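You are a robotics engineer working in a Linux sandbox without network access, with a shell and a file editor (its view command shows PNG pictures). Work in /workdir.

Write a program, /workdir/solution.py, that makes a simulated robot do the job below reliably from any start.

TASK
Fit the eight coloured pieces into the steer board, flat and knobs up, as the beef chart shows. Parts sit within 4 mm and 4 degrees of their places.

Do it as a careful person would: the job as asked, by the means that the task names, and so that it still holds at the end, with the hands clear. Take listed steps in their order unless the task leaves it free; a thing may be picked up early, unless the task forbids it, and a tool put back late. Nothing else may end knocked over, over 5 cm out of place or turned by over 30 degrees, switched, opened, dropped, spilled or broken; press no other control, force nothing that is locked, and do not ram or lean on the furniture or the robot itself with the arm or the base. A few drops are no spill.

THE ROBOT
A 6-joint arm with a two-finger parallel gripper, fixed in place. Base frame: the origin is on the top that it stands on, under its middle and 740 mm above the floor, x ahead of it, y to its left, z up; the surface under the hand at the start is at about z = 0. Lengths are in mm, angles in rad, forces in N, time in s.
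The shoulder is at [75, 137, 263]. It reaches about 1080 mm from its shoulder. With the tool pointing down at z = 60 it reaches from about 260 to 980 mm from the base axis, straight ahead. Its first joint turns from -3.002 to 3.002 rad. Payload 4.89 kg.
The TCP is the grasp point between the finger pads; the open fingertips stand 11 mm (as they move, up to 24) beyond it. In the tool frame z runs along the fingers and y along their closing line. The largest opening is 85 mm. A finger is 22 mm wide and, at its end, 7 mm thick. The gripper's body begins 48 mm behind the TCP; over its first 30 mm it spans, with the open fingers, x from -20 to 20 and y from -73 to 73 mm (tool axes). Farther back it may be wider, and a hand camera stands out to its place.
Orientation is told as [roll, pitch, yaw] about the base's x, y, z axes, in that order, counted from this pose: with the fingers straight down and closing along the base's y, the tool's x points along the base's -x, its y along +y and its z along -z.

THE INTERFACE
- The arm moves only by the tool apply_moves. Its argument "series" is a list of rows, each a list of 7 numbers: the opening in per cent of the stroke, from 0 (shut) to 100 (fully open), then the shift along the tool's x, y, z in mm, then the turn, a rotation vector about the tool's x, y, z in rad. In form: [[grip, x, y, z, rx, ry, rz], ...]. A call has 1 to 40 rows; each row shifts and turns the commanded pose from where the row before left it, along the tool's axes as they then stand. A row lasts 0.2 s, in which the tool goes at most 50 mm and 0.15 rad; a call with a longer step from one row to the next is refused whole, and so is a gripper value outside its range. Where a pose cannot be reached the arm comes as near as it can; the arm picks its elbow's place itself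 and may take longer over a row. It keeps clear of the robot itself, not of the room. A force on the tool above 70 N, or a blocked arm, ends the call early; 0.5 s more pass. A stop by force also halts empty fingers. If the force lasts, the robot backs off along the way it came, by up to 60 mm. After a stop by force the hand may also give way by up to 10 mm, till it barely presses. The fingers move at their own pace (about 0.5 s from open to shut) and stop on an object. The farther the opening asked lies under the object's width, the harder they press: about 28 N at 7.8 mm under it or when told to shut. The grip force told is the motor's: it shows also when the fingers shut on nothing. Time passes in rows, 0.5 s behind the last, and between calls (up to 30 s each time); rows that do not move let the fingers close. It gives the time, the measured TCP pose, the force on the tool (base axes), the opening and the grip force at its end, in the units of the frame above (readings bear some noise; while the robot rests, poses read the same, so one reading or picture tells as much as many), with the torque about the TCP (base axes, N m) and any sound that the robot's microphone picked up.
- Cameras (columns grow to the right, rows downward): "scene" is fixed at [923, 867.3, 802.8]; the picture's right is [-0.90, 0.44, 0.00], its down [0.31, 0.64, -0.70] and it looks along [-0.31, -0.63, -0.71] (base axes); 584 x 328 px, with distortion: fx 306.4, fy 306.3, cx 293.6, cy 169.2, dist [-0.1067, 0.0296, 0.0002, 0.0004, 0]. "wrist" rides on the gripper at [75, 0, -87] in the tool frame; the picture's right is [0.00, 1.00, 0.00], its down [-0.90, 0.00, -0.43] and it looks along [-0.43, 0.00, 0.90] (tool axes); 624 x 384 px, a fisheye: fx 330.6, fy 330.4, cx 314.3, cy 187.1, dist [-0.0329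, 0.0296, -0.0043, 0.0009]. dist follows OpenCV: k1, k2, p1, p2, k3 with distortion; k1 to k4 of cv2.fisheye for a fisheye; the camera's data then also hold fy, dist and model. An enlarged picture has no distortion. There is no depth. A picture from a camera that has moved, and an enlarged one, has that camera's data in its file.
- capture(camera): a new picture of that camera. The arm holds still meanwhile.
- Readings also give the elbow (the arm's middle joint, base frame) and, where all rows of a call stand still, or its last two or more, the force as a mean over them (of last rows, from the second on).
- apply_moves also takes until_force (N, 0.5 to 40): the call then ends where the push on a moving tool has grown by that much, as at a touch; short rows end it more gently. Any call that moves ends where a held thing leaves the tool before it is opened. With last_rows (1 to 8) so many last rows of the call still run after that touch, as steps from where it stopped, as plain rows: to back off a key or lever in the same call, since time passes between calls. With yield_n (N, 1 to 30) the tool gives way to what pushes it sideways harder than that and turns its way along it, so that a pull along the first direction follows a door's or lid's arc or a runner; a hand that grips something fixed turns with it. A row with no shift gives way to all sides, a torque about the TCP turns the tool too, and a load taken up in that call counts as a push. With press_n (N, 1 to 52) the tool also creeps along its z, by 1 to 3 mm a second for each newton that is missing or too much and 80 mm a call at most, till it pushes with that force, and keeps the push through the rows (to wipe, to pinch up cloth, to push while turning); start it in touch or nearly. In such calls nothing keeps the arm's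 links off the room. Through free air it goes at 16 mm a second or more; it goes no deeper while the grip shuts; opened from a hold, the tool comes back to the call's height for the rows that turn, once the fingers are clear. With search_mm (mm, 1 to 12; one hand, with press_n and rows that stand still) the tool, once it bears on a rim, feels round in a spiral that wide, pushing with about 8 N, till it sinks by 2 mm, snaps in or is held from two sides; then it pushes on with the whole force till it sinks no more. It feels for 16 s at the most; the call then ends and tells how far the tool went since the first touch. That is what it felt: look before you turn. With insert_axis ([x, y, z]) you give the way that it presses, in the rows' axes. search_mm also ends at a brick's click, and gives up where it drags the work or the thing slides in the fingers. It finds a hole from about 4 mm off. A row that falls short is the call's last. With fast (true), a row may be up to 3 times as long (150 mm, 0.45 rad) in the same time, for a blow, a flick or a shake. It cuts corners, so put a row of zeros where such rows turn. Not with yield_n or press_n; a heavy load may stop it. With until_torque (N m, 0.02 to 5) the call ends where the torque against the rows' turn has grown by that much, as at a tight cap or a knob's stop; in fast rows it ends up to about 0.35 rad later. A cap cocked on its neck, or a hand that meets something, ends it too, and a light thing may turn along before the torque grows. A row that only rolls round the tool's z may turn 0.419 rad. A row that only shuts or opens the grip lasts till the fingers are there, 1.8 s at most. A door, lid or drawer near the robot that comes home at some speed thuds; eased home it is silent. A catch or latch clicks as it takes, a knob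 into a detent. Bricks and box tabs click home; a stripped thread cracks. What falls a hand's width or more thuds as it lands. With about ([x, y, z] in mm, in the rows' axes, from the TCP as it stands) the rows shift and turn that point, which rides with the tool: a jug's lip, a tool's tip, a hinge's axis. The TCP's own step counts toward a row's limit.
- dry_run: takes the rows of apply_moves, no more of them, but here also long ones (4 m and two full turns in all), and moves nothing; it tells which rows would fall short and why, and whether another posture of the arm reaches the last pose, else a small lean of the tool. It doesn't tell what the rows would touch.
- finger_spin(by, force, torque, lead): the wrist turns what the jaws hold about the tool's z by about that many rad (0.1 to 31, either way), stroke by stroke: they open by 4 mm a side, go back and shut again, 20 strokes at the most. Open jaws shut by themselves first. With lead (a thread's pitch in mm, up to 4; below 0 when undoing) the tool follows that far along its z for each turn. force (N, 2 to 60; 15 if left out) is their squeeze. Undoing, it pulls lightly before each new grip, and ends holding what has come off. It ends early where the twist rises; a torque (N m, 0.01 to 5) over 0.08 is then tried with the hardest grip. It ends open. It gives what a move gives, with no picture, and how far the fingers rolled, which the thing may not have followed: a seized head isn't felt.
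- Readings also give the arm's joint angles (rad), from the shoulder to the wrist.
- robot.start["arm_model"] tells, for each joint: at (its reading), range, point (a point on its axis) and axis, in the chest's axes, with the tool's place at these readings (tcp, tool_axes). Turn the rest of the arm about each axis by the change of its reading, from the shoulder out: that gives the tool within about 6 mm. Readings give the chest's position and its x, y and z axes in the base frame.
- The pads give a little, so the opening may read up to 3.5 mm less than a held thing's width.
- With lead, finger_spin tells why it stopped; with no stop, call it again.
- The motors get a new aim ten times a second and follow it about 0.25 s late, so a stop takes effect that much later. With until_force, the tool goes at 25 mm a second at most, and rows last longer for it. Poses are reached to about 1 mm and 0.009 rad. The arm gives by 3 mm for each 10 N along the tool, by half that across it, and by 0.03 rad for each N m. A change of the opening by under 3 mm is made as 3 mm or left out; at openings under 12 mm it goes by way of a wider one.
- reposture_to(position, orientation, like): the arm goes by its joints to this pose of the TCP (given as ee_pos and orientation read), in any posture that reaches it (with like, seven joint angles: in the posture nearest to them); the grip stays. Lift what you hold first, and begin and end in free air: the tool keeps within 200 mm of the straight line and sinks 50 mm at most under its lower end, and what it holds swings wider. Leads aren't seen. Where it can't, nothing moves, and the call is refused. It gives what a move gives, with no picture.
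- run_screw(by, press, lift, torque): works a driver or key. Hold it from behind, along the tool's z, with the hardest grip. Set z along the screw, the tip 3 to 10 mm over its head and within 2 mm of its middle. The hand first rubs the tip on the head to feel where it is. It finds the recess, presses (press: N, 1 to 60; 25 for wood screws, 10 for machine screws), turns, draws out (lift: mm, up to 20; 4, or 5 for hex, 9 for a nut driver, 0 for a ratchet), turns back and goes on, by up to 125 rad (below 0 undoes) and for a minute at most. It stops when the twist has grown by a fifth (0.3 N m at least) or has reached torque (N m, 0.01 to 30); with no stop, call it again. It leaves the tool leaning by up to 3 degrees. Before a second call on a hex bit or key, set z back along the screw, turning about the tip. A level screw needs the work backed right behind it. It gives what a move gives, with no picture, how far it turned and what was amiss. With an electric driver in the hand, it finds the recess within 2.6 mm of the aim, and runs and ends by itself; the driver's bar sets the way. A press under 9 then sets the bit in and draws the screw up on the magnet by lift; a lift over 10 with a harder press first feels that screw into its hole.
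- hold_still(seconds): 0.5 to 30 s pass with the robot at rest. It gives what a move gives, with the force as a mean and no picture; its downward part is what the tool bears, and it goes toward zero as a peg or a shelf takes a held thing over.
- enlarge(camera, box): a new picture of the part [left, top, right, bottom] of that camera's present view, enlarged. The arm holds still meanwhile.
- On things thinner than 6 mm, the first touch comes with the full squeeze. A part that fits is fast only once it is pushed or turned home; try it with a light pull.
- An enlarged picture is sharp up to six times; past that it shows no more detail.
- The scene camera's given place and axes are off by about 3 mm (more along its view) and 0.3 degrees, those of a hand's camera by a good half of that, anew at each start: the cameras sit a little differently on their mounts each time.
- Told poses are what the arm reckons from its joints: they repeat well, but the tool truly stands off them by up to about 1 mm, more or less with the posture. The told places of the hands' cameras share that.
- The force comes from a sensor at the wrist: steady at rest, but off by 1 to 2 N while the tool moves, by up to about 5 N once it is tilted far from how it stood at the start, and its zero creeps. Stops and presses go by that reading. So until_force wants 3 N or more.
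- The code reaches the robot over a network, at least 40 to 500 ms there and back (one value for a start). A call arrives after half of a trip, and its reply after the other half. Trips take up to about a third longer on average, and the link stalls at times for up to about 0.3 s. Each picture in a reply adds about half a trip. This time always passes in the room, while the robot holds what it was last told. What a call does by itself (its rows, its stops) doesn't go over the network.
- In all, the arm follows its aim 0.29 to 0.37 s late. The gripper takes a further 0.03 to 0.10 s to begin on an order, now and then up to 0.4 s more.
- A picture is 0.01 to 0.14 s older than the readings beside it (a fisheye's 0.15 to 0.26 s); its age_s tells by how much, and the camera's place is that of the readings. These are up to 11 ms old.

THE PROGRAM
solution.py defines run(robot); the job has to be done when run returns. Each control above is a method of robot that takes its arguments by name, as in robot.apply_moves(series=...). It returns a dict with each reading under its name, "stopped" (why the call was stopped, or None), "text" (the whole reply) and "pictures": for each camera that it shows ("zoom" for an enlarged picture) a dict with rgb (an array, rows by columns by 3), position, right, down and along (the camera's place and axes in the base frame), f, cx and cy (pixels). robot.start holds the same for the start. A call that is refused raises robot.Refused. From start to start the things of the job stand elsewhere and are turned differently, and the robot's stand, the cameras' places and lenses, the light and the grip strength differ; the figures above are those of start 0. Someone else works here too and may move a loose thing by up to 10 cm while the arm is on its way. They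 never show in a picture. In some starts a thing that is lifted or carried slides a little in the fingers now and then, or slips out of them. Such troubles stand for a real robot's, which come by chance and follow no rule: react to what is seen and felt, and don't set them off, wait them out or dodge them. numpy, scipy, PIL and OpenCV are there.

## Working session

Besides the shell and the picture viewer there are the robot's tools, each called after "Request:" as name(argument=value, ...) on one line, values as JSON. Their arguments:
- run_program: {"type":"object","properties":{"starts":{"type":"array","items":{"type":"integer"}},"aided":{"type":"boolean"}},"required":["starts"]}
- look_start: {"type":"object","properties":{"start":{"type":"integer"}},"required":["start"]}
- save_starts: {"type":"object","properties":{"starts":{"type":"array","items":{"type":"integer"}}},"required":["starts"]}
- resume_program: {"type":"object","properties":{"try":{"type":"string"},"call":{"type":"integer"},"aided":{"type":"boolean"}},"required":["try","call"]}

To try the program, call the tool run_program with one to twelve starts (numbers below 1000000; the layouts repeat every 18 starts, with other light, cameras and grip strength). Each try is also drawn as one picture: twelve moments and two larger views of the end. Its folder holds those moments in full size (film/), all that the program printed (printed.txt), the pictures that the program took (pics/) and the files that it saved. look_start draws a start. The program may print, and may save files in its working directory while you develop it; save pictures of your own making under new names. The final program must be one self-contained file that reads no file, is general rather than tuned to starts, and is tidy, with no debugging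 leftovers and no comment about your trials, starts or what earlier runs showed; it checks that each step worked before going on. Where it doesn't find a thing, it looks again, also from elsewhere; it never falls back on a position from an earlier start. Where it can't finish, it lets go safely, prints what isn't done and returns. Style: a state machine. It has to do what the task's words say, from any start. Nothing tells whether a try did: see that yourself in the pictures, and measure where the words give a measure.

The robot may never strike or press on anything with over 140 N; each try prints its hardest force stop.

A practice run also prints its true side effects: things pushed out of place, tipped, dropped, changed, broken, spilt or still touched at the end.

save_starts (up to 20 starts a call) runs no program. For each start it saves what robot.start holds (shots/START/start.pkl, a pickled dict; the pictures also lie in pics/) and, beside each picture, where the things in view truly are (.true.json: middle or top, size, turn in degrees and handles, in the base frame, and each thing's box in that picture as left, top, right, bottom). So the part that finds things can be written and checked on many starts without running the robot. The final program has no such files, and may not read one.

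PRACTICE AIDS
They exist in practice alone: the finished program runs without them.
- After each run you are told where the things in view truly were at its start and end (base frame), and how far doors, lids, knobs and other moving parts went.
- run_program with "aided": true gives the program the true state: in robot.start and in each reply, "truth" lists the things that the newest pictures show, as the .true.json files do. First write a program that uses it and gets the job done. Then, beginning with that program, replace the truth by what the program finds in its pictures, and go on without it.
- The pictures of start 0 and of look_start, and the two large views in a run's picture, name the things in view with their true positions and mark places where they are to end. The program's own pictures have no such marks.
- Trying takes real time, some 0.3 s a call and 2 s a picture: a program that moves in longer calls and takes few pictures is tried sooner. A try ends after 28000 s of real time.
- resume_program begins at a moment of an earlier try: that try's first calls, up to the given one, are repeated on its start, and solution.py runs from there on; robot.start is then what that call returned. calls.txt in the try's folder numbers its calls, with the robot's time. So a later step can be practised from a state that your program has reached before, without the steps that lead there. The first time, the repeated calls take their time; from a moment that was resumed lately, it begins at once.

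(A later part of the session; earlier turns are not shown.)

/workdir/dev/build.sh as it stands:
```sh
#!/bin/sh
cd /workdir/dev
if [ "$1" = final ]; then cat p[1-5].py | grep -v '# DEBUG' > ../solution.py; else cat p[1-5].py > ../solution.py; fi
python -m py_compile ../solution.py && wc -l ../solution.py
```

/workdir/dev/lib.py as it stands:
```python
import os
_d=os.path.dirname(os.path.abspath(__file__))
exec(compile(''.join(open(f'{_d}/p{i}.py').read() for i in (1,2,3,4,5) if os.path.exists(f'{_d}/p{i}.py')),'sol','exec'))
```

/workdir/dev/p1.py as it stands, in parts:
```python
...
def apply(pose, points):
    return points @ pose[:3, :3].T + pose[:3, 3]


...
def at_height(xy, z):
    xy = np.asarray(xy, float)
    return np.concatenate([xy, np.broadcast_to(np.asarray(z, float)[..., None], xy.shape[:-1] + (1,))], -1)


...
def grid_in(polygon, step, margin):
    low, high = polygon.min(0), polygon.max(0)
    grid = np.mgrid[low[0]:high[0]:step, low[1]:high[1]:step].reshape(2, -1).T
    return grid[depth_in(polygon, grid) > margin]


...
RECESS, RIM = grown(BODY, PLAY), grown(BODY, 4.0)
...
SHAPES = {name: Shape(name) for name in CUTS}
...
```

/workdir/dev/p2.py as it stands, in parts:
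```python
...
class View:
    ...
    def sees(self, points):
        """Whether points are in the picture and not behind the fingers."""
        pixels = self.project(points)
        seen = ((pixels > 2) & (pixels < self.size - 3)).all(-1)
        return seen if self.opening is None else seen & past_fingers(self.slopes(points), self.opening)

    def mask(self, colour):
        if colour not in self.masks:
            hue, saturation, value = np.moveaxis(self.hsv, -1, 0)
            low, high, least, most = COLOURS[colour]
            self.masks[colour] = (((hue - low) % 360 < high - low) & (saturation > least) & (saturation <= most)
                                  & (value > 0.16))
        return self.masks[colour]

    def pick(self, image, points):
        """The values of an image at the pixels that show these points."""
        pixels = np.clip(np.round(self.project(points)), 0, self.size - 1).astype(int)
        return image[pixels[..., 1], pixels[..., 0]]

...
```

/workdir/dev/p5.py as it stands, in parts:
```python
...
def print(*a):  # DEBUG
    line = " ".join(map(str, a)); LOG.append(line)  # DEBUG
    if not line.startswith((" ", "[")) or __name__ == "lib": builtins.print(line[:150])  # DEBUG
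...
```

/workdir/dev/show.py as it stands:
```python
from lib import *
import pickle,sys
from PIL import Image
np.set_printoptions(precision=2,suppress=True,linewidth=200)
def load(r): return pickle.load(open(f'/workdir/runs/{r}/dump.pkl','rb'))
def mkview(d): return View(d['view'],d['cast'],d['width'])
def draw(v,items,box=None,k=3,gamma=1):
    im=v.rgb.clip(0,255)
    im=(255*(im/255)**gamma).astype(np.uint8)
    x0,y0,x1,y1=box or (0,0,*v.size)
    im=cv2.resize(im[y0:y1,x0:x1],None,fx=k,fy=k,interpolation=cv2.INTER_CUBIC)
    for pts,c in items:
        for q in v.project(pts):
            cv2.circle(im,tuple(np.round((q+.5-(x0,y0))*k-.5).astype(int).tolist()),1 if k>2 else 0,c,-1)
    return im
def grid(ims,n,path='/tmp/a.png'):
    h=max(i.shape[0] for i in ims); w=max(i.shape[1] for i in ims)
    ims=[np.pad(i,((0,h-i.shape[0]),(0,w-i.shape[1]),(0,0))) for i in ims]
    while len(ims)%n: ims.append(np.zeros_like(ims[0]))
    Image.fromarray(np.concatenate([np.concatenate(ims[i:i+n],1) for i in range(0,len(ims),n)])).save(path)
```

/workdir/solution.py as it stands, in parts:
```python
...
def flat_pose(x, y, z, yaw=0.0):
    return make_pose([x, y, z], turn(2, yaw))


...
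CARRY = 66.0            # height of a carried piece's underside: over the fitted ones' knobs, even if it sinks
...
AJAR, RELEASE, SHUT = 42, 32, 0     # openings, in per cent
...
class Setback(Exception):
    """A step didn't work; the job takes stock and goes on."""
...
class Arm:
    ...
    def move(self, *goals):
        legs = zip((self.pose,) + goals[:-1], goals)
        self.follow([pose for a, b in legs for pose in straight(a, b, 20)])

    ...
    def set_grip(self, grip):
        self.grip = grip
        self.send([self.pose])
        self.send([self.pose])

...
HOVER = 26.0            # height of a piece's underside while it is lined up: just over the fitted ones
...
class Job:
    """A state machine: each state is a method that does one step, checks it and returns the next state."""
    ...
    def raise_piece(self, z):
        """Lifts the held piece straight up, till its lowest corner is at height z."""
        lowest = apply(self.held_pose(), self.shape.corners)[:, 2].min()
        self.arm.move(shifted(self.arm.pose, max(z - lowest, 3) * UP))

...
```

Request:
run_program(starts=[11,12,13,14,16,18,35,25], aided=true)

```text
start 11: the program ran to its end; ended at 430 s after 268 calls; force stops 0; side effects: none; picture: runs/018_start11/film.png
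truly, at the start (base frame, mm): steer board middle [512.0, -304.0, 10.0], turned -64.0 degrees; chuck piece middle [42.0, -303.0, 16.0], turned 58.0 degrees; rib piece middle [226.0, -405.0, 16.0], turned 137.0 degrees; loin piece middle [777.0, -277.0, 16.0], turned -70.0 degrees; sirloin piece middle [212.0, -570.0, 16.0], turned -51.0 degrees; round piece middle [965.0, -426.0, 16.0], turned 9.0 degrees; flank piece middle [991.0, -280.0, 16.0], turned 137.0 degrees; plate piece middle [817.0, -532.0, 16.0], turned -116.0 degrees; brisket piece middle [182.0, -301.0, 16.0], turned 41.0 degrees; beef chart middle [514.0, -659.0, 133.0], turned -178.0 degrees
truly, at the end (base frame, mm): steer board middle [512.0, -304.0, 10.0], turned -64.0 degrees; chuck piece middle [521.0, -225.0, 26.0], turned -65.0 degrees; rib piece middle [548.0, -277.0, 26.0], turned -64.0 degrees; loin piece middle [566.0, -321.0, 26.0], turned -64.0 degrees; sirloin piece middle [586.0, -362.0, 26.0], turned -65.0 degrees; round piece middle [584.0, -411.0, 26.0], turned -65.0 degrees; flank piece middle [524.0, -377.0, 26.0], turned -64.0 degrees; plate piece middle [496.0, -318.0, 26.0], turned -65.0 degrees; brisket piece middle [468.0, -262.0, 26.0], turned -64.0 degrees; beef chart middle [514.0, -659.0, 133.0], turned -178.0 degrees
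Setback with the round: the fingers missed the knob
All eight pieces are in the board.
TRUTH 1.8/-1 1.6/0 1.5/0 2.1/-1 1.8/-1 0.9/0 0.8/-1 0.2/0

start 12: the program ran to its end; ended at 493 s after 292 calls; force stops 0; side effects: none; picture: runs/018_start12/film.png
truly, at the start (base frame, mm): steer board middle [495.0, 92.0, 10.0], turned 86.0 degrees; chuck piece middle [760.0, 490.0, 16.0], turned -23.0 degrees; rib piece middle [899.0, 133.0, 16.0], turned 48.0 degrees; loin piece middle [196.0, 268.0, 16.0], turned 89.0 degrees; sirloin piece middle [809.0, 291.0, 16.0], turned -118.0 degrees; round piece middle [261.0, 84.0, 16.0], turned 101.0 degrees; flank piece middle [163.0, 391.0, 16.0], turned -40.0 degrees; plate piece middle [3.0, 362.0, 16.0], turned -129.0 degrees; brisket piece middle [922.0, 362.0, 16.0], turned 91.0 degrees; beef chart middle [448.0, 504.0, 133.0], turned 5.0 degrees
truly, at the end (base frame, mm): steer board middle [495.0, 92.0, 10.0], turned 86.0 degrees; chuck piece middle [449.0, 27.0, 26.0], turned 86.0 degrees; rib piece middle [452.0, 86.0, 26.0], turned 85.0 degrees; loin piece middle [457.0, 132.0, 26.0], turned 86.0 degrees; sirloin piece middle [458.0, 177.0, 26.0], turned 86.0 degrees; round piece middle [484.0, 220.0, 26.0], turned 86.0 degrees; flank piece middle [520.0, 162.0, 26.0], turned 86.0 degrees; plate piece middle [515.0, 97.0, 26.0], turned 86.0 degrees; brisket piece middle [512.0, 34.0, 26.0], turned 86.0 degrees; beef chart middle [448.0, 504.0, 133.0], turned 5.0 degrees
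Setback with the round: the fingers missed the knob
All eight pieces are in the board.
TRUTH 0.7/0 0.7/-1 0.8/0 1.4/0 0.4/0 0.7/0 1.4/0 0.5/0

start 13: the program ran to its end; ended at 385 s after 278 calls; force stops 0; side effects: none; picture: runs/018_start13/film.png
truly, at the start (base frame, mm): steer board middle [514.0, 84.0, 10.0], turned -35.0 degrees; chuck piece middle [285.0, -136.0, 16.0], turned 146.0 degrees; rib piece middle [204.0, -253.0, 16.0], turned -93.0 degrees; loin piece middle [718.0, 298.0, 16.0], turned -134.0 degrees; sirloin piece middle [408.0, -212.0, 16.0], turned -27.0 degrees; round piece middle [1029.0, 293.0, 16.0], turned -138.0 degrees; flank piece middle [771.0, 543.0, 16.0], turned 48.0 degrees; plate piece middle [969.0, 136.0, 16.0], turned 124.0 degrees; brisket piece middle [388.0, -405.0, 16.0], turned -101.0 degrees
truly, at the end (base frame, mm): steer board middle [514.0, 84.0, 10.0], turned -35.0 degrees; chuck piece middle [482.0, 156.0, 26.0], turned -35.0 degrees; rib piece middle [531.0, 124.0, 26.0], turned -35.0 degrees; loin piece middle [569.0, 97.0, 26.0], turned -35.0 degrees; sirloin piece middle [606.0, 70.0, 26.0], turned -35.0 degrees; round piece middle [629.0, 26.0, 26.0], turned -35.0 degrees; flank piece middle [561.0, 26.0, 26.0], turned -35.0 degrees; plate piece middle [507.0, 64.0, 26.0], turned -35.0 degrees; brisket piece middle [455.0, 99.0, 26.0], turned -35.0 degrees; beef chart middle [732.0, -192.0, 133.0], turned -137.0 degrees
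Setback with the brisket: the fingers missed the knob
All eight pieces are in the board.
TRUTH 0.4/0 0.7/0 0.7/0 0.9/0 1.1/0 0.8/0 0.9/0 0.2/0

start 14: the program ran to its end; ended at 390 s after 259 calls; force stops 0; side effects: none; picture: runs/018_start14/film.png
truly, at the start (base frame, mm): steer board middle [370.0, 120.0, 10.0], turned 41.0 degrees; chuck piece middle [206.0, -218.0, 16.0], turned 53.0 degrees; rib piece middle [471.0, -95.0, 16.0], turned -127.0 degrees; loin piece middle [641.0, 429.0, 16.0], turned 112.0 degrees; sirloin piece middle [347.0, -197.0, 16.0], turned -140.0 degrees; round piece middle [818.0, 324.0, 16.0], turned 18.0 degrees; flank piece middle [701.0, 507.0, 16.0], turned 128.0 degrees; plate piece middle [671.0, 142.0, 16.0], turned -146.0 degrees; brisket piece middle [336.0, -306.0, 16.0], turned -178.0 degrees; beef chart middle [734.0, -104.0, 133.0], turned -135.0 degrees
truly, at the end (base frame, mm): steer board middle [370.0, 120.0, 10.0], turned 41.0 degrees; chuck piece middle [293.0, 107.0, 26.0], turned 41.0 degrees; rib piece middle [336.0, 147.0, 26.0], turned 40.0 degrees; loin piece middle [372.0, 176.0, 26.0], turned 40.0 degrees; sirloin piece middle [406.0, 206.0, 26.0], turned 40.0 degrees; round piece middle [454.0, 217.0, 26.0], turned 41.0 degrees; flank piece middle [438.0, 150.0, 26.0], turned 41.0 degrees; plate piece middle [387.0, 109.0, 26.0], turned 40.0 degrees; brisket piece middle [341.0, 66.0, 26.0], turned 41.0 degrees; beef chart middle [734.0, -104.0, 133.0], turned -135.0 degrees
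All eight pieces are in the board.
TRUTH 0.9/0 1.6/-1 0.9/-1 1.1/-1 1.4/0 1.6/0 0.8/-1 0.5/0

start 16: the program ran to its end; ended at 366 s after 250 calls; force stops 0; side effects: none; picture: runs/018_start16/film.png
truly, at the start (base frame, mm): steer board middle [507.0, 151.0, 10.0], turned -138.0 degrees; chuck piece middle [264.0, -20.0, 16.0], turned 108.0 degrees; rib piece middle [603.0, -32.0, 16.0], turned 90.0 degrees; loin piece middle [764.0, 133.0, 16.0], turned -20.0 degrees; sirloin piece middle [424.0, -128.0, 16.0], turned 62.0 degrees; round piece middle [943.0, 250.0, 16.0], turned 44.0 degrees; flank piece middle [801.0, 441.0, 16.0], turned 55.0 degrees; plate piece middle [815.0, 248.0, 16.0], turned -129.0 degrees; brisket piece middle [247.0, -264.0, 16.0], turned -129.0 degrees; beef chart middle [803.0, -103.0, 133.0], turned -128.0 degrees
truly, at the end (base frame, mm): steer board middle [507.0, 151.0, 10.0], turned -138.0 degrees; chuck piece middle [586.0, 166.0, 26.0], turned -138.0 degrees; rib piece middle [543.0, 125.0, 26.0], turned -138.0 degrees; loin piece middle [507.0, 94.0, 26.0], turned -138.0 degrees; sirloin piece middle [474.0, 63.0, 26.0], turned -138.0 degrees; round piece middle [425.0, 51.0, 26.0], turned -138.0 degrees; flank piece middle [440.0, 118.0, 26.0], turned -138.0 degrees; plate piece middle [490.0, 162.0, 26.0], turned -138.0 degrees; brisket piece middle [536.0, 205.0, 26.0], turned -137.0 degrees; beef chart middle [803.0, -103.0, 133.0], turned -128.0 degrees
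All eight pieces are in the board.
TRUTH 1.5/0 0.5/0 1.1/0 2.0/0 0.9/0 0.9/0 0.5/0 1.0/1

start 18: the program ran to its end; ended at 364 s after 253 calls; force stops 0; side effects: none; picture: runs/018_start18/film.png
truly, at the start (base frame, mm): steer board middle [587.0, 188.0, 10.0], turned 140.0 degrees; chuck piece middle [220.0, -129.0, 16.0], turned 91.0 degrees; rib piece middle [404.0, -107.0, 16.0], turned 159.0 degrees; loin piece middle [804.0, 262.0, 16.0], turned -102.0 degrees; sirloin piece middle [340.0, 66.0, 16.0], turned 58.0 degrees; round piece middle [890.0, 372.0, 16.0], turned -135.0 degrees; flank piece middle [801.0, 509.0, 16.0], turned -114.0 degrees; plate piece middle [1029.0, 282.0, 16.0], turned 38.0 degrees; brisket piece middle [333.0, -326.0, 16.0], turned -148.0 degrees; beef chart middle [866.0, -23.0, 133.0], turned -132.0 degrees
truly, at the end (base frame, mm): steer board middle [587.0, 188.0, 10.0], turned 140.0 degrees; chuck piece middle [612.0, 113.0, 26.0], turned 139.0 degrees; rib piece middle [566.0, 148.0, 26.0], turned 140.0 degrees; loin piece middle [531.0, 180.0, 26.0], turned 140.0 degrees; sirloin piece middle [498.0, 210.0, 26.0], turned 139.0 degrees; round piece middle [477.0, 255.0, 26.0], turned 140.0 degrees; flank piece middle [546.0, 250.0, 26.0], turned 139.0 degrees; plate piece middle [596.0, 205.0, 26.0], turned 140.0 degrees; brisket piece middle [644.0, 167.0, 26.0], turned 139.0 degrees; beef chart middle [866.0, -23.0, 133.0], turned -132.0 degrees
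All eight pieces are in the board.
TRUTH 0.4/-1 1.2/0 0.7/0 1.2/-1 0.3/0 0.8/-1 1.5/0 0.8/-1

start 35: the program ran to its end; ended at 376 s after 280 calls; force stops 0; side effects: none; picture: runs/018_start35/film.png
truly, at the start (base frame, mm): steer board middle [456.0, 34.0, 10.0], turned -46.0 degrees; chuck piece middle [636.0, -357.0, 16.0], turned -165.0 degrees; rib piece middle [686.0, -178.0, 16.0], turned -96.0 degrees; loin piece middle [188.0, 182.0, 16.0], turned 65.0 degrees; sirloin piece middle [836.0, 77.0, 16.0], turned 75.0 degrees; round piece middle [329.0, 463.0, 16.0], turned 57.0 degrees; flank piece middle [83.0, 376.0, 16.0], turned 159.0 degrees; plate piece middle [314.0, 297.0, 16.0], turned 156.0 degrees; brisket piece middle [473.0, -305.0, 16.0], turned 17.0 degrees; beef chart middle [604.0, 258.0, 133.0], turned -47.0 degrees
truly, at the end (base frame, mm): steer board middle [456.0, 34.0, 10.0], turned -46.0 degrees; chuck piece middle [439.0, 111.0, 26.0], turned -46.0 degrees; rib piece middle [480.0, 71.0, 26.0], turned -47.0 degrees; loin piece middle [513.0, 35.0, 26.0], turned -46.0 degrees; sirloin piece middle [544.0, 3.0, 26.0], turned -47.0 degrees; round piece middle [558.0, -45.0, 26.0], turned -46.0 degrees; flank piece middle [490.0, -31.0, 26.0], turned -46.0 degrees; plate piece middle [445.0, 17.0, 26.0], turned -46.0 degrees; brisket piece middle [402.0, 60.0, 26.0], turned -46.0 degrees; beef chart middle [604.0, 258.0, 133.0], turned -47.0 degrees
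Setback with the sirloin: a move ended early (stopped in row 10: the held thing left the tool; the commanded pose is now the measured one)
All eight pieces are in the board.
TRUTH 0.4/0 0.4/-1 1.4/0 1.0/-1 1.2/0 0.7/0 0.5/0 0.9/0

start 25: the program ran to its end; ended at 417 s after 271 calls; force stops 0; side effects: none; picture: runs/018_start25/film.png
truly, at the start (base frame, mm): steer board middle [636.0, -285.0, 10.0], turned -90.0 degrees; chuck piece middle [374.0, -110.0, 16.0], turned -88.0 degrees; rib piece middle [443.0, -309.0, 16.0], turned 147.0 degrees; loin piece middle [996.0, -275.0, 16.0], turned 87.0 degrees; sirloin piece middle [425.0, -421.0, 16.0], turned -26.0 degrees; round piece middle [986.0, -387.0, 16.0], turned 116.0 degrees; flank piece middle [833.0, -115.0, 16.0], turned -142.0 degrees; plate piece middle [921.0, -599.0, 16.0], turned -144.0 degrees; brisket piece middle [163.0, -453.0, 16.0], turned -48.0 degrees; beef chart middle [602.0, -600.0, 133.0], turned 180.0 degrees
truly, at the end (base frame, mm): steer board middle [636.0, -285.0, 10.0], turned -90.0 degrees; chuck piece middle [678.0, -218.0, 26.0], turned -91.0 degrees; rib piece middle [679.0, -277.0, 26.0], turned -90.0 degrees; loin piece middle [677.0, -323.0, 26.0], turned -90.0 degrees; sirloin piece middle [677.0, -369.0, 26.0], turned -91.0 degrees; round piece middle [654.0, -413.0, 26.0], turned -91.0 degrees; flank piece middle [616.0, -356.0, 26.0], turned -90.0 degrees; plate piece middle [616.0, -290.0, 26.0], turned -90.0 degrees; brisket piece middle [615.0, -228.0, 26.0], turned -90.0 degrees; beef chart middle [602.0, -600.0, 133.0], turned 180.0 degrees
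All eight pieces are in the board.
TRUTH 1.1/-1 1.5/0 0.7/0 1.6/-1 1.8/-1 0.4/0 0.0/0 0.4/0
```

```bash
cd /workdir/dev; cat > stats.py <<'E'
import sys,re,glob,numpy as np
np.set_printoptions(precision=2,suppress=True,linewidth=200)
allk=[];allb=[];alls=[];allh=[];alll=[];seat=[]
for pat in sys.argv[1:]:
  for d in sorted(glob.glob(f'../runs/{pat}*')):
    L=open(d+'/log.txt').read().split('\n')
    st=[l.split()[1:] for l in L if l.startswith('[')]
    cnt=lambda n:[s[1][:3] for s in st if s[0]==n]
    from collections import Counter
    extra={n:{k:v for k,v in Counter(cnt(n)).items() if v>m} for n,m in (('grasp',1),('lower',1),('align',1),('insert',1),('set_aside',0),('draw_nearer',0),('seek_board',0))}
    rooms=[float(l.split()[-1]) for l in L if l.startswith('   align')]
    print(d[8:],{k:v for k,v in extra.items() if v},'minroom',min(rooms),'aligns',len(rooms))
    allk+=[list(map(float,l.split()[1:3])) for l in L if l.startswith('   kept')]
    allb+=[list(map(float,l.split()[1:3])) for l in L if l.startswith('   board')]
    alls+=[list(map(float,l.split()[2:4])) for l in L if l.startswith('   sight')]
    allh+=[[float(x) for x in re.findall(r'([\d.]+)/',l)] for l in L if l.startswith('   held')]
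    alll+=[float(l.split()[2]) for l in L if l.startswith('   loose')]
    seat+=[list(map(float,l.split()[2:6])) for l in L if l.startswith('   seated')]
for n,a in (('kept',allk),('board',allb),('sight',alls),('held',allh),('loose',alll),('seated',seat)):
    print(n,len(a),np.percentile(a,[0,1,5,50,99,100],axis=0).T)
E
python stats.py 017 018
```

```text
017_start1 {'lower': {'rou': 2}} minroom 0.94 aligns 11
017_start10 {} minroom 0.89 aligns 13
017_start4 {'grasp': {'bri': 2}} minroom 0.91 aligns 11
017_start5 {'lower': {'pla': 3}, 'align': {'pla': 3}} minroom 0.9 aligns 13
017_start6 {} minroom 1.1 aligns 14
017_start9 {'grasp': {'rou': 2}, 'lower': {'fla': 2, 'pla': 2}, 'align': {'pla': 2}} minroom 0.84 aligns 16
018_start11 {'grasp': {'rou': 2}} minroom 1.1 aligns 12
018_start12 {'grasp': {'rou': 2}} minroom 0.69 aligns 15
018_start13 {'grasp': {'bri': 2}} minroom 0.95 aligns 15
018_start14 {} minroom 0.58 aligns 16
018_start16 {} minroom 1.07 aligns 13
018_start18 {'lower': {'pla': 2}, 'align': {'pla': 2}} minroom 1.09 aligns 13
018_start25 {'grasp': {'pla': 2}, 'set_aside': {'pla': 1}} minroom 0.55 aligns 12
018_start35 {'grasp': {'sir': 2}} minroom 0.83 aligns 15
kept 188 [[0.63 0.9  0.96 1.   1.   1.  ]
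 [0.57 0.74 0.85 0.97 1.   1.03]]
board 132 [[   0.86    0.87    0.88    0.95    1.      1.  ]
 [ 592.    608.65  637.15  777.   1015.   1063.  ]]
sight 307 [[  0.72   0.75   0.79   0.93   1.     1.  ]
 [188.   217.06 241.6  371.   697.7  757.  ]]
held 118 [[0.74 0.76 0.86 0.99 1.   1.  ]
 [0.78 0.91 0.94 0.99 1.   1.  ]]
loose 243 [1.15 1.54 1.95 2.05 2.05 2.05]
seated 516 [[  0.8    0.8    0.91   1.     1.     1.  ]
 [168.   176.   184.   217.   284.   284.  ]
 [  0.91   0.96   0.98   1.     1.     1.  ]
 [ -2.8   -2.3   -2.    -0.6    3.2    5.3 ]]
```

```bash
cd /workdir/dev; cat > sabotage.py <<'E'


_rng = np.random.default_rng()
_done = set()
_align = Job.align
def align(self):
    if self.shape.name in _done:
        return _align(self)
    _done.add(self.shape.name)
    kind = _rng.integers(3)
    size, z, yaw = ((4, HOVER, 0.06), (10, 45, 0.2), (45, CARRY, 0.8))[kind]
    a = _rng.uniform(0, 6.28)
    off = size * np.array([np.cos(a), np.sin(a)])
    self.raise_piece(z)
    goal = self.board @ flat_pose(*(self.shape.home + off), z + 2, _rng.uniform(-yaw, yaw)) @ self.grip
    self.arm.move(goal)
    self.arm.set_grip(RELEASE)
    self.takes[self.shape.name] -= 1
    raise Setback(f"SABOTAGE {kind} {off.round()}")
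Job.align = align
E
./build.sh; cat sabotage.py >> ../solution.py
```

```text
1684 ../solution.py
```

Request:
run_program(starts=[19,28,32], aided=true)

```text
start 19: the program ran to its end; ended at 841 s after 631 calls; force stops 0; side effects: none; picture: runs/019_start19/film.png
truly, at the start (base frame, mm): steer board middle [584.0, 126.0, 10.0], turned -142.0 degrees; chuck piece middle [277.0, -73.0, 16.0], turned 173.0 degrees; rib piece middle [390.0, -36.0, 16.0], turned -131.0 degrees; loin piece middle [694.0, 398.0, 16.0], turned 36.0 degrees; sirloin piece middle [443.0, -184.0, 16.0], turned 37.0 degrees; round piece middle [894.0, 387.0, 16.0], turned 80.0 degrees; flank piece middle [751.0, 531.0, 16.0], turned 149.0 degrees; plate piece middle [849.0, 262.0, 16.0], turned 176.0 degrees; brisket piece middle [364.0, -263.0, 16.0], turned -177.0 degrees; beef chart middle [776.0, -113.0, 133.0], turned -141.0 degrees
truly, at the end (base frame, mm): steer board middle [584.0, 126.0, 10.0], turned -142.0 degrees; chuck piece middle [663.0, 134.0, 26.0], turned -142.0 degrees; rib piece middle [618.0, 97.0, 26.0], turned -142.0 degrees; loin piece middle [580.0, 70.0, 26.0], turned -142.0 degrees; sirloin piece middle [545.0, 42.0, 26.0], turned -142.0 degrees; round piece middle [495.0, 32.0, 26.0], turned -142.0 degrees; flank piece middle [514.0, 98.0, 26.0], turned -143.0 degrees; plate piece middle [567.0, 138.0, 26.0], turned -142.0 degrees; brisket piece middle [616.0, 177.0, 26.0], turned -142.0 degrees; beef chart middle [776.0, -113.0, 133.0], turned -141.0 degrees
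Setback with the round: SABOTAGE 2 [-40. -21.]
Setback with the chuck: SABOTAGE 2 [26. 37.]
Setback with the sirloin: SABOTAGE 2 [-34.  29.]
Setback with the rib: SABOTAGE 1 [10. -1.]
Setback with the loin: SABOTAGE 0 [3. 3.]
Setback with the loin: it doesn't go into the recess
Setback with the loin: it doesn't go into the recess
Setback with the brisket: SABOTAGE 1 [-5. -8.]
Setback with the flank: SABOTAGE 2 [38. 23.]
Setback with the plate: SABOTAGE 1 [10. -2.]
All eight pieces are in the board.
TRUTH 1.4/0 1.0/0 0.2/0 0.7/0 1.0/0 1.6/-1 1.0/0 0.9/0

start 28: the program ran to its end; ended at 1777 s after 1371 calls; force stops 0; side effects: none; picture: runs/019_start28/film.png
truly, at the start (base frame, mm): steer board middle [489.0, 59.0, 10.0], turned 127.0 degrees; chuck piece middle [201.0, -367.0, 16.0], turned 50.0 degrees; rib piece middle [321.0, -115.0, 16.0], turned -30.0 degrees; loin piece middle [529.0, 374.0, 16.0], turned 40.0 degrees; sirloin piece middle [404.0, -194.0, 16.0], turned -81.0 degrees; round piece middle [916.0, 323.0, 16.0], turned -3.0 degrees; flank piece middle [772.0, 281.0, 16.0], turned 79.0 degrees; plate piece middle [722.0, 148.0, 16.0], turned 162.0 degrees; brisket piece middle [401.0, -330.0, 16.0], turned 59.0 degrees
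truly, at the end (base frame, mm): steer board middle [489.0, 59.0, 10.0], turned 127.0 degrees; chuck piece middle [498.0, -20.0, 26.0], turned 127.0 degrees; rib piece middle [489.0, 61.0, 26.0], turned 145.0 degrees; loin piece middle [390.0, -150.0, 16.0], turned 75.0 degrees; sirloin piece middle [405.0, 101.0, 26.0], turned 127.0 degrees; round piece middle [397.0, 150.0, 26.0], turned 127.0 degrees; flank piece middle [463.0, 129.0, 26.0], turned 127.0 degrees; plate piece middle [687.0, 131.0, 16.0], turned 135.0 degrees; brisket piece middle [542.0, 27.0, 26.0], turned 128.0 degrees; beef chart middle [695.0, -245.0, 133.0], turned -136.0 degrees
Setback with the round: SABOTAGE 1 [  1. -10.]
Setback with the round: the fingers met something on their way to the knob
Setback with the chuck: SABOTAGE 1 [-10.   0.]
Setback with the sirloin: SABOTAGE 0 [-4.  0.]
Setback with the rib: the fingers missed the knob
Setback with the rib: SABOTAGE 2 [ -8. -44.]
Setback with the rib: it no longer lies where it was seen
Setback with the loin: SABOTAGE 1 [-6. -8.]
Setback with the loin: it doesn't go into the recess
Setback with the loin: it doesn't go into the recess
Setback with the brisket: SABOTAGE 0 [-4.  1.]
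Setback with the flank: SABOTAGE 0 [-3.  3.]
Setback with the plate: it met something above its seat
Setback with the plate: it met something above its seat
Setback with the plate: it met something above its seat
Setback with the rib: it no longer lies where it was seen
Setback with the rib: it no longer lies where it was seen
Setback with the rib: it no longer lies where it was seen
Setback with the loin: it doesn't go into the recess
Setback with the loin: it doesn't go into the recess
Setback with the flank: it doesn't go into the recess
Setback with the flank: it doesn't go into the recess
Setback with the loin: it doesn't go into the recess
Setback with the plate: it met something above its seat
Setback with the plate: it met something above its seat
Setback with the plate: it met something above its seat
Setback with the rib: it no longer lies where it was seen
Setback with the rib: it no longer lies where it was seen
Setback with the loin: it doesn't go into the recess
Setback with the loin: it doesn't go into the recess
Setback with the plate: it met something above its seat
Setback with the plate: it met something above its seat
Not fitted: rib, loin, plate
TRUTH 1.2/0 45.6/18 218.5/-52 1.6/0 1.3/0 1.2/0 193.6/8 1.8/1

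start 32: the program ran to its end; ended at 525 s after 363 calls; force stops 0; side effects: none; picture: runs/019_start32/film.png
truly, at the start (base frame, mm): steer board middle [370.0, 120.0, 10.0], turned 41.0 degrees; chuck piece middle [206.0, -218.0, 16.0], turned 53.0 degrees; rib piece middle [471.0, -95.0, 16.0], turned -128.0 degrees; loin piece middle [641.0, 429.0, 16.0], turned 112.0 degrees; sirloin piece middle [347.0, -197.0, 16.0], turned -140.0 degrees; round piece middle [818.0, 324.0, 16.0], turned 18.0 degrees; flank piece middle [702.0, 506.0, 16.0], turned 128.0 degrees; plate piece middle [671.0, 142.0, 16.0], turned -146.0 degrees; brisket piece middle [336.0, -306.0, 16.0], turned -178.0 degrees
truly, at the end (base frame, mm): steer board middle [370.0, 120.0, 10.0], turned 41.0 degrees; chuck piece middle [293.0, 107.0, 26.0], turned 41.0 degrees; rib piece middle [336.0, 147.0, 26.0], turned 41.0 degrees; loin piece middle [372.0, 176.0, 26.0], turned 41.0 degrees; sirloin piece middle [404.0, 204.0, 32.0], turned 39.0 degrees; round piece middle [454.0, 217.0, 26.0], turned 42.0 degrees; flank piece middle [437.0, 152.0, 26.0], turned 41.0 degrees; plate piece middle [387.0, 109.0, 26.0], turned 40.0 degrees; brisket piece middle [341.0, 66.0, 26.0], turned 40.0 degrees; beef chart middle [734.0, -104.0, 133.0], turned -135.0 degrees
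Setback with the round: SABOTAGE 0 [-4. -2.]
Setback with the chuck: SABOTAGE 0 [-3.  3.]
Setback with the sirloin: SABOTAGE 0 [ 2. -4.]
Setback with the rib: SABOTAGE 0 [ 2. -3.]
Setback with the loin: SABOTAGE 2 [-26. -36.]
Setback with the brisket: SABOTAGE 2 [  8. -44.]
Setback with the flank: SABOTAGE 0 [4. 1.]
Setback with the plate: SABOTAGE 0 [-0.  4.]
All eight pieces are in the board.
TRUTH 0.9/0 1.6/0 0.9/0 6.3/-2 1.4/1 0.8/0 0.8/-1 0.5/-1
```

```bash
cd /workdir; grep -n "sirloin" runs/019_start32/log.txt | cut -c1-150 | head -40; echo; grep -n -A14 "SABOTAGE 2" runs/019_start28/log.txt | cut -c1-150; grep -n "loose rib\|seated rib\|grip.*" runs/019_start28/log.txt | grep rib | head -30
```

```text
72:[126] find sirloin
73:   loose sirloin 2.05 [ 352.6 -201.9   -0.4] 0.1
74:[131] approach sirloin
76:   loose sirloin 2.05 [ 353.2 -203.    -0.1] 0.1
78:[135] grasp sirloin
80:[144] carry sirloin
82:[150] lower sirloin
85:[155] align sirloin
86:Setback with the sirloin: SABOTAGE 0 [ 2. -4.]
87:[160] recover sirloin
88:[168] check sirloin
91:   seated sirloin 0.8 165 0.81 2.2 [ 1.05 -0.92] -0.75
93:[172] inspect sirloin
114:   seated sirloin 0.76 162 0.79 2.3 [ 1.09 -0.87] -0.86
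137:   seated sirloin 0.71 155 0.76 3.6 [ 0.95 -1.85] -0.85
168:   seated sirloin 0.76 162 0.78 2.1 [ 2.15 -0.85] -1.36
192:   seated sirloin 0.68 147 0.76 3.5 [ 2.14 -1.48] -1.39
225:   seated sirloin 0.65 142 0.76 3.6 [ 2.18 -1.52] -1.42
250:   seated sirloin 0.67 147 0.76 2.1 [2.31 0.74] -1.18
276:   seated sirloin 0.7 151 0.75 2.0 [2.27 0.71] -1.32
318:   seated sirloin 0.67 145 0.74 2.3 [2.53 0.61] -1.55

212:Setback with the rib: SABOTAGE 2 [ -8. -44.]
213-[341] recover rib
214-[343] check rib
215-   board 0.96 778 [488.9  59.6  -0.4] 126.8
216-   seated chuck 1.0 250 1.0 -0.4 [-0.59 -0.07] 0.42
217-   seated sirloin 0.94 204 1.0 -1.8 [ 0.99 -0.44] 0.01
218-   seated round 1.0 282 1.0 -1.1 [ 0.71 -0.42] -0.21
219-[348] inspect rib
220-[348] find rib
221-   loose rib 2.04 [480.7  60.9   8.6] 0.1
222-[358] approach rib
223-   grip [205.   0.] 0.0 0.0 False [480.7  60.9  10. ] [146.9   0. ]
224-Setback with the rib: it no longer lies where it was seen
225-[360] recover rib
226-[362] check rib
178:   loose rib 2.05 [ 323.8 -117.6    0.1] 0.2
181:   loose rib 2.04 [ 322.8 -110.9   -1.5] 0.1
194:   loose rib 2.05 [302.8 -45.3   0.9] 0.1
197:   loose rib 2.03 [302.  -39.6  -1. ] 0.0
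221:   loose rib 2.04 [480.7  60.9   8.6] 0.1
509:   loose rib 1.83 [479.7  59.9   4.4] 0.1
523:   loose rib 1.78 [482.8  58.4  10. ] 9.5
537:   loose rib 1.83 [482.4  59.1   9.9] 7.8
1022:   loose rib 1.84 [488.   56.2  17.3] 0.2
1036:   loose rib 1.83 [488.5  55.8  18.8] 0.2
```

```bash
cd /workdir/dev; cat > v6.py <<'E'
from show import *
D=load('019_start32'); B=[d for d in D if d['kind']=='board']
ims=[mkview(B[-1]).rgb.clip(0,255).astype(np.uint8)]
print([ (t['name'],t['centre'],t['tilt']) for t in B[-1]['truth'] if 'sirl' in t['name']])
D=load('019_start28'); B=[d for d in D if d['kind']=='board']
ims.append(mkview(B[-1]).rgb.clip(0,255).astype(np.uint8))
S=[d for d in D if d['kind']=='stand' and d['shape']=='rib' and d['piece'] is None]
print(len(S)); ims+=[mkview(S[0]).rgb.clip(0,255).astype(np.uint8),mkview(S[1]).rgb.clip(0,255).astype(np.uint8)]
for s in S[:3]: print([ (t['name'],t['centre'],t['tilt'],t['yaw']) for t in s['truth'] if 'rib' in t['name']])
print([i.shape for i in ims]); grid(ims,2)
E
python v6.py
```

```text
[('sirloin piece', [404.0, 204.0, 32.0], 20)]
6
[('rib piece', [483.0, 65.0, 26.0], 0, 147.0)]
[('rib piece', [484.0, 64.0, 26.0], 0, 147.0)]
[('rib piece', [484.0, 64.0, 26.0], 0, 147.0)]
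[(624, 624, 3), (624, 624, 3), (624, 624, 3), (624, 624, 3)]
```

View /tmp/a.png

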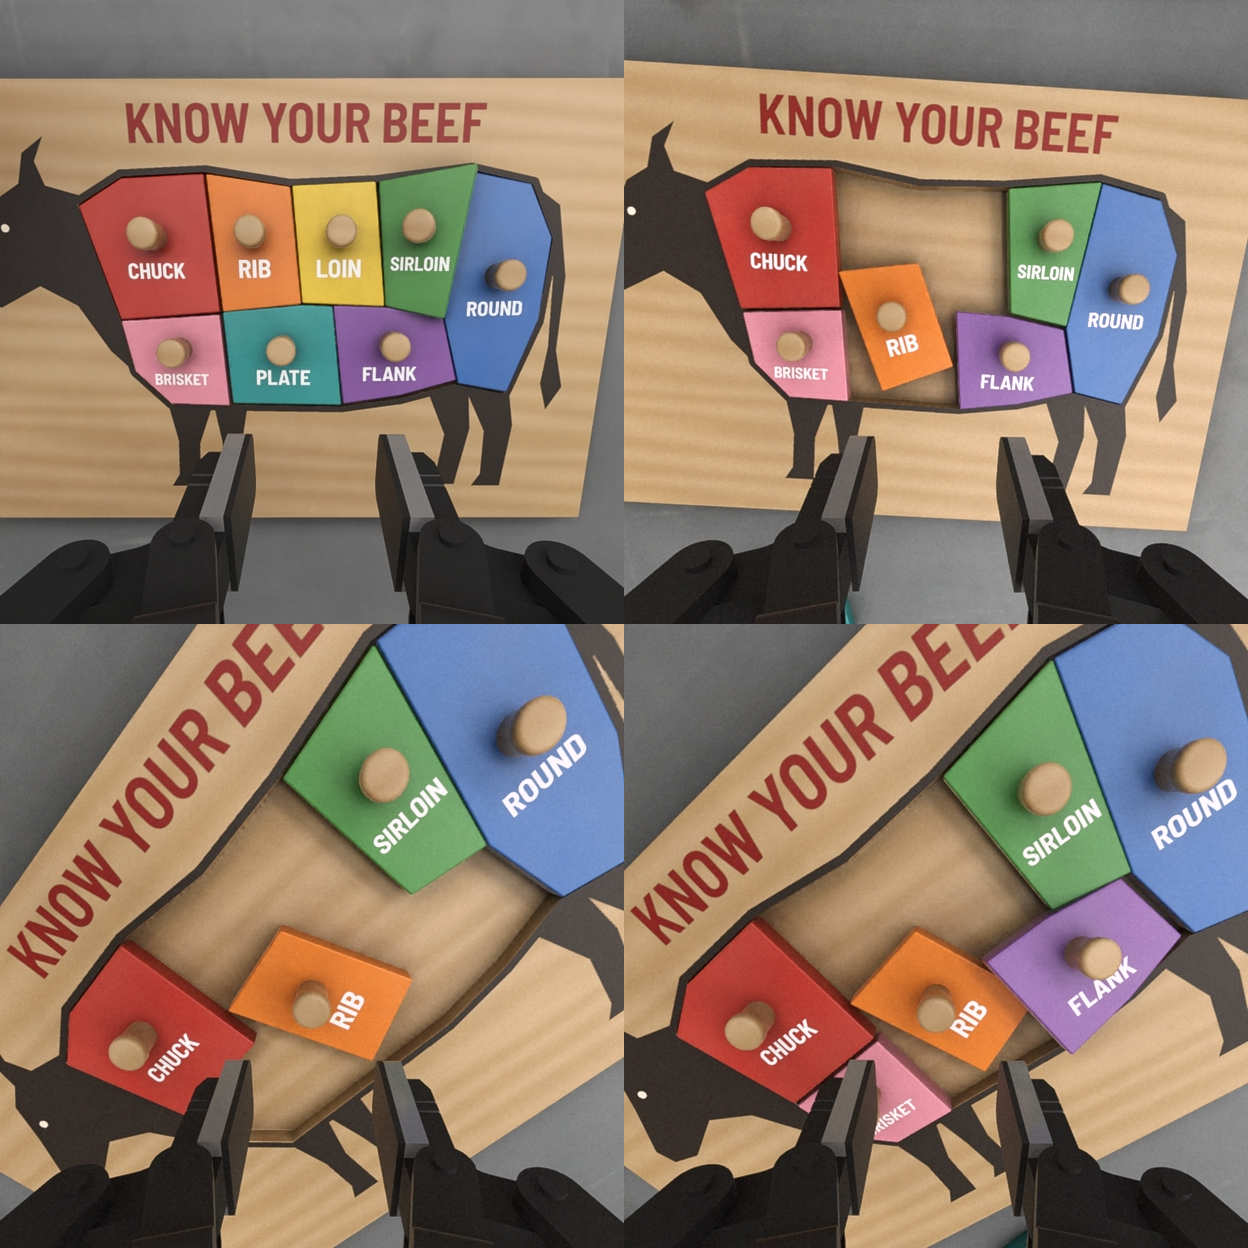

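```bash
cd /workdir/dev; cat > v7.py <<'E'
from show import *
import glob
D=load('019_start28')
S=[d for d in D if d['kind']=='stand' and d['shape']=='rib' and d['piece'] is None]
v=mkview(S[0]); ims=[np.repeat((v.mask('rib')*255).astype(np.uint8)[...,None],3,2), np.repeat((v.hsv[...,1]*255).astype(np.uint8)[...,None],3,2)]
grid([cv2.resize(i,None,fx=.6,fy=.6) for i in ims],2)
def true_pose(t,sh):
    c=(sh.outline.min(0)+sh.outline.max(0))/2
    return flat_pose(*t['centre'][:2],t['centre'][2]-16,np.radians(t['yaw']))@flat_pose(*-c,0)
res={}
for r in sorted(glob.glob('../runs/01[4789]*')):
    D=load(r[8:]); o={n:[] for n in ('rib','loin','wood','chuck')}
    for d in D:
        if d['kind']=='sight' or not d['truth']: continue
        v=mkview(d); T={t['name'].split()[0]:t for t in d['truth']}
        for n in ('rib','loin','chuck'):
            if n in T and T[n]['tilt']==0:
                p=apply(true_pose(T[n],SHAPES[n]),at_height(grid_in(SHAPES[n].outline,3,7),12)); p=p[v.sees(p)]
                if len(p)>100: o[n].append(np.median(v.pick(v.hsv,p),0))
        if d['kind']=='board' and len(d['seated'])==0:
            B=flat_pose(*T['steer']['centre'][:2],0,np.radians(T['steer']['yaw']))
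            h=v.pick(v.hsv,apply(B,at_height(grid_in(RECESS,2,1),10))); o['wood'].append([np.percentile(h[:,0],5),np.median(h[:,1]),np.percentile(h[:,1],98)])
    print(r[8:],'rib',np.min(o['rib'],0)[:2],np.max(o['rib'],0)[:2],'loin',np.min(o['loin'],0)[:2],'wood',o['wood'][0] and np.array(o['wood'][0]))
E
python v7.py; grep -n -B3 -A40 "SABOTAGE 0" ../runs/019_start19/log.txt | cut -c1-140 | head -60
```

```text
014_start15 rib [22.52  0.63] [24.42  0.75] loin [44.47  0.66] wood [31.34  0.38  0.45]
014_start2 rib [22.84  0.56] [24.45  0.6 ] loin [47.34  0.55] wood [31.83  0.3   0.38]
014_start3 rib [24.81  0.68] [26.54  0.77] loin [46.26  0.64] wood [31.36  0.35  0.41]
014_start8 rib [22.97  0.59] [25.15  0.69] loin [47.1   0.63] wood [33.14  0.35  0.44]
017_start1 rib [23.01  0.69] [24.4   0.74] loin [44.39  0.6 ] wood [31.11  0.36  0.41]
017_start10 rib [23.94  0.76] [24.29  0.77] loin [45.11  0.69] wood [31.01  0.38  0.46]
017_start4 rib [22.65  0.61] [24.2   0.72] loin [44.31  0.57] wood [30.05  0.35  0.42]
017_start5 rib [21.99  0.59] [24.13  0.76] loin [44.22  0.64] wood [30.05  0.36  0.42]
017_start6 rib [23.34  0.69] [24.25  0.71] loin [45.3   0.69] wood [30.8   0.36  0.43]
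017_start9 rib [24.33  0.7 ] [24.92  0.74] loin [46.02  0.69] wood [30.75  0.36  0.45]
018_start11 rib [22.25  0.61] [23.91  0.73] loin [44.31  0.63] wood [30.32  0.36  0.42]
018_start12 rib [22.76  0.59] [23.35  0.64] loin [45.5   0.68] wood [31.36  0.36  0.43]
018_start13 rib [23.16  0.59] [25.44  0.75] loin [45.19  0.65] wood [30.76  0.36  0.43]
018_start14 rib [23.35  0.61] [25.04  0.72] loin [47.01  0.58] wood [32.42  0.31  0.36]
018_start16 rib [23.91  0.7 ] [24.42  0.77] loin [45.13  0.69] wood [30.5   0.36  0.43]
018_start18 rib [23.28  0.6 ] [24.6   0.74] loin [45.18  0.55] wood [31.06  0.36  0.43]
018_start25 rib [22.61  0.61] [24.87  0.76] loin [45.74  0.61] wood [32.18  0.38  0.46]
018_start35 rib [21.97  0.58] [24.31  0.74] loin [45.38  0.65] wood [30.7   0.36  0.42]
019_start19 rib [22.41  0.66] [23.66  0.77] loin [43.68  0.62] wood [30.4   0.38  0.44]
019_start28 rib [23.74  0.69] [24.7   0.76] loin [45.13  0.65] wood [31.13  0.37  0.44]
019_start32 rib [21.84  0.6 ] [24.41  0.75] loin [43.87  0.59] wood [31.4   0.36  0.42]
183-   sight board 0.89 528 [581.9 125.3  -1.2]
184-   held 0.94/180 [ 1.7 -0.1 -0.1] [ 0.  0. -0.] 0.93/185 [ 1.8 -0.1 -0.4] [-0.2  0.4  0.1]
185-[298] align loin
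186:Setback with the loin: SABOTAGE 0 [3. 3.]
187-[303] recover loin
188-[310] check loin
189-   board 0.83 723 [581.2 125.3  -0.9] -142.49
190-   seated chuck 1.0 249 1.0 -0.5 [0.28 0.34] 0.1
191-   seated rib 0.64 138 0.64 0.8 [-1.11  0.33] 0.1
192-   seated loin 0.36 77 0.61 6.6 [3.97 2.02] 0.24
193-   seated sirloin 0.68 122 0.68 0.6 [-0.29  0.39] 0.02
194-   seated round 1.0 280 1.0 -0.3 [0.4  0.73] 0.27
195-[312] inspect loin
196-[312] find loin
197-   loose loin 2.0 [579.9  61.3  20. ] 1.6
198-[312] approach loin
199-   grip [135.   0.] 0.0 0.0 False [579.9  61.3  20. ] [-139.2    0. ]
200-   loose loin 2.0 [580.8  60.2  19.8] 1.0
201-   grip [135.   0.] 0.0 -1.5 True [580.8  60.2  20. ] [-139.3    0. ]
202-[316] grasp loin
203-   width 15.6 [-0.1, -0.8, 0.3] [ 0.2 -0.3  0.3]
204-[325] carry loin
205-   carry cost 0.00044009700480093994 True
206-[327] lower loin
207-   sight board 0.79 365 [581.6 123.5  -1.6]
208-   held 0.80/158 [1.3 1.2 0. ] [ 0.  -0.  -0.4] 0.98/197 [1.8 0.9 2. ] [ 0.1 -0.4 -0.4]
209-[331] align loin
210-   sight board 0.82 341 [582.1 124.   -1.6]
211-   align [ 0.6  -0.05] 26.2 0.18 error 0.72 room 1.47
212-   kept 0.99 1.0
213-   sight board 0.82 339 [581.9 123.8  -1.4]
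214-   align [0.33 0.32] 25.8 0.07 error 0.51 room 1.47
215-   kept 0.98 1.01
216-[333] insert loin
217-   down 21.7 stopped in row 5: the force on the tool changed by as much as was asked; the commanded pose now lies on the row's line, as 
218-[336] carry loin
219-   carry cost 0.003039249051683328 True
220-[338] lower loin
221-   sight board 0.81 365 [581.8 123.8  -1.7]
222-   held 0.95/197 [-0.1 -0.4  0.1] [-0.  -0.   0.1] 0.97/205 [-0.  -0.5  0. ] [-0.6 -0.2  0.1]
223-[343] align loin
224-   sight board 0.81 338 [581.9 123.9  -1.7]
225-   align [-0.54  0.68] 25.6 -0.0 error 0.86 room 1.47
226-   kept 0.98 0.96
```

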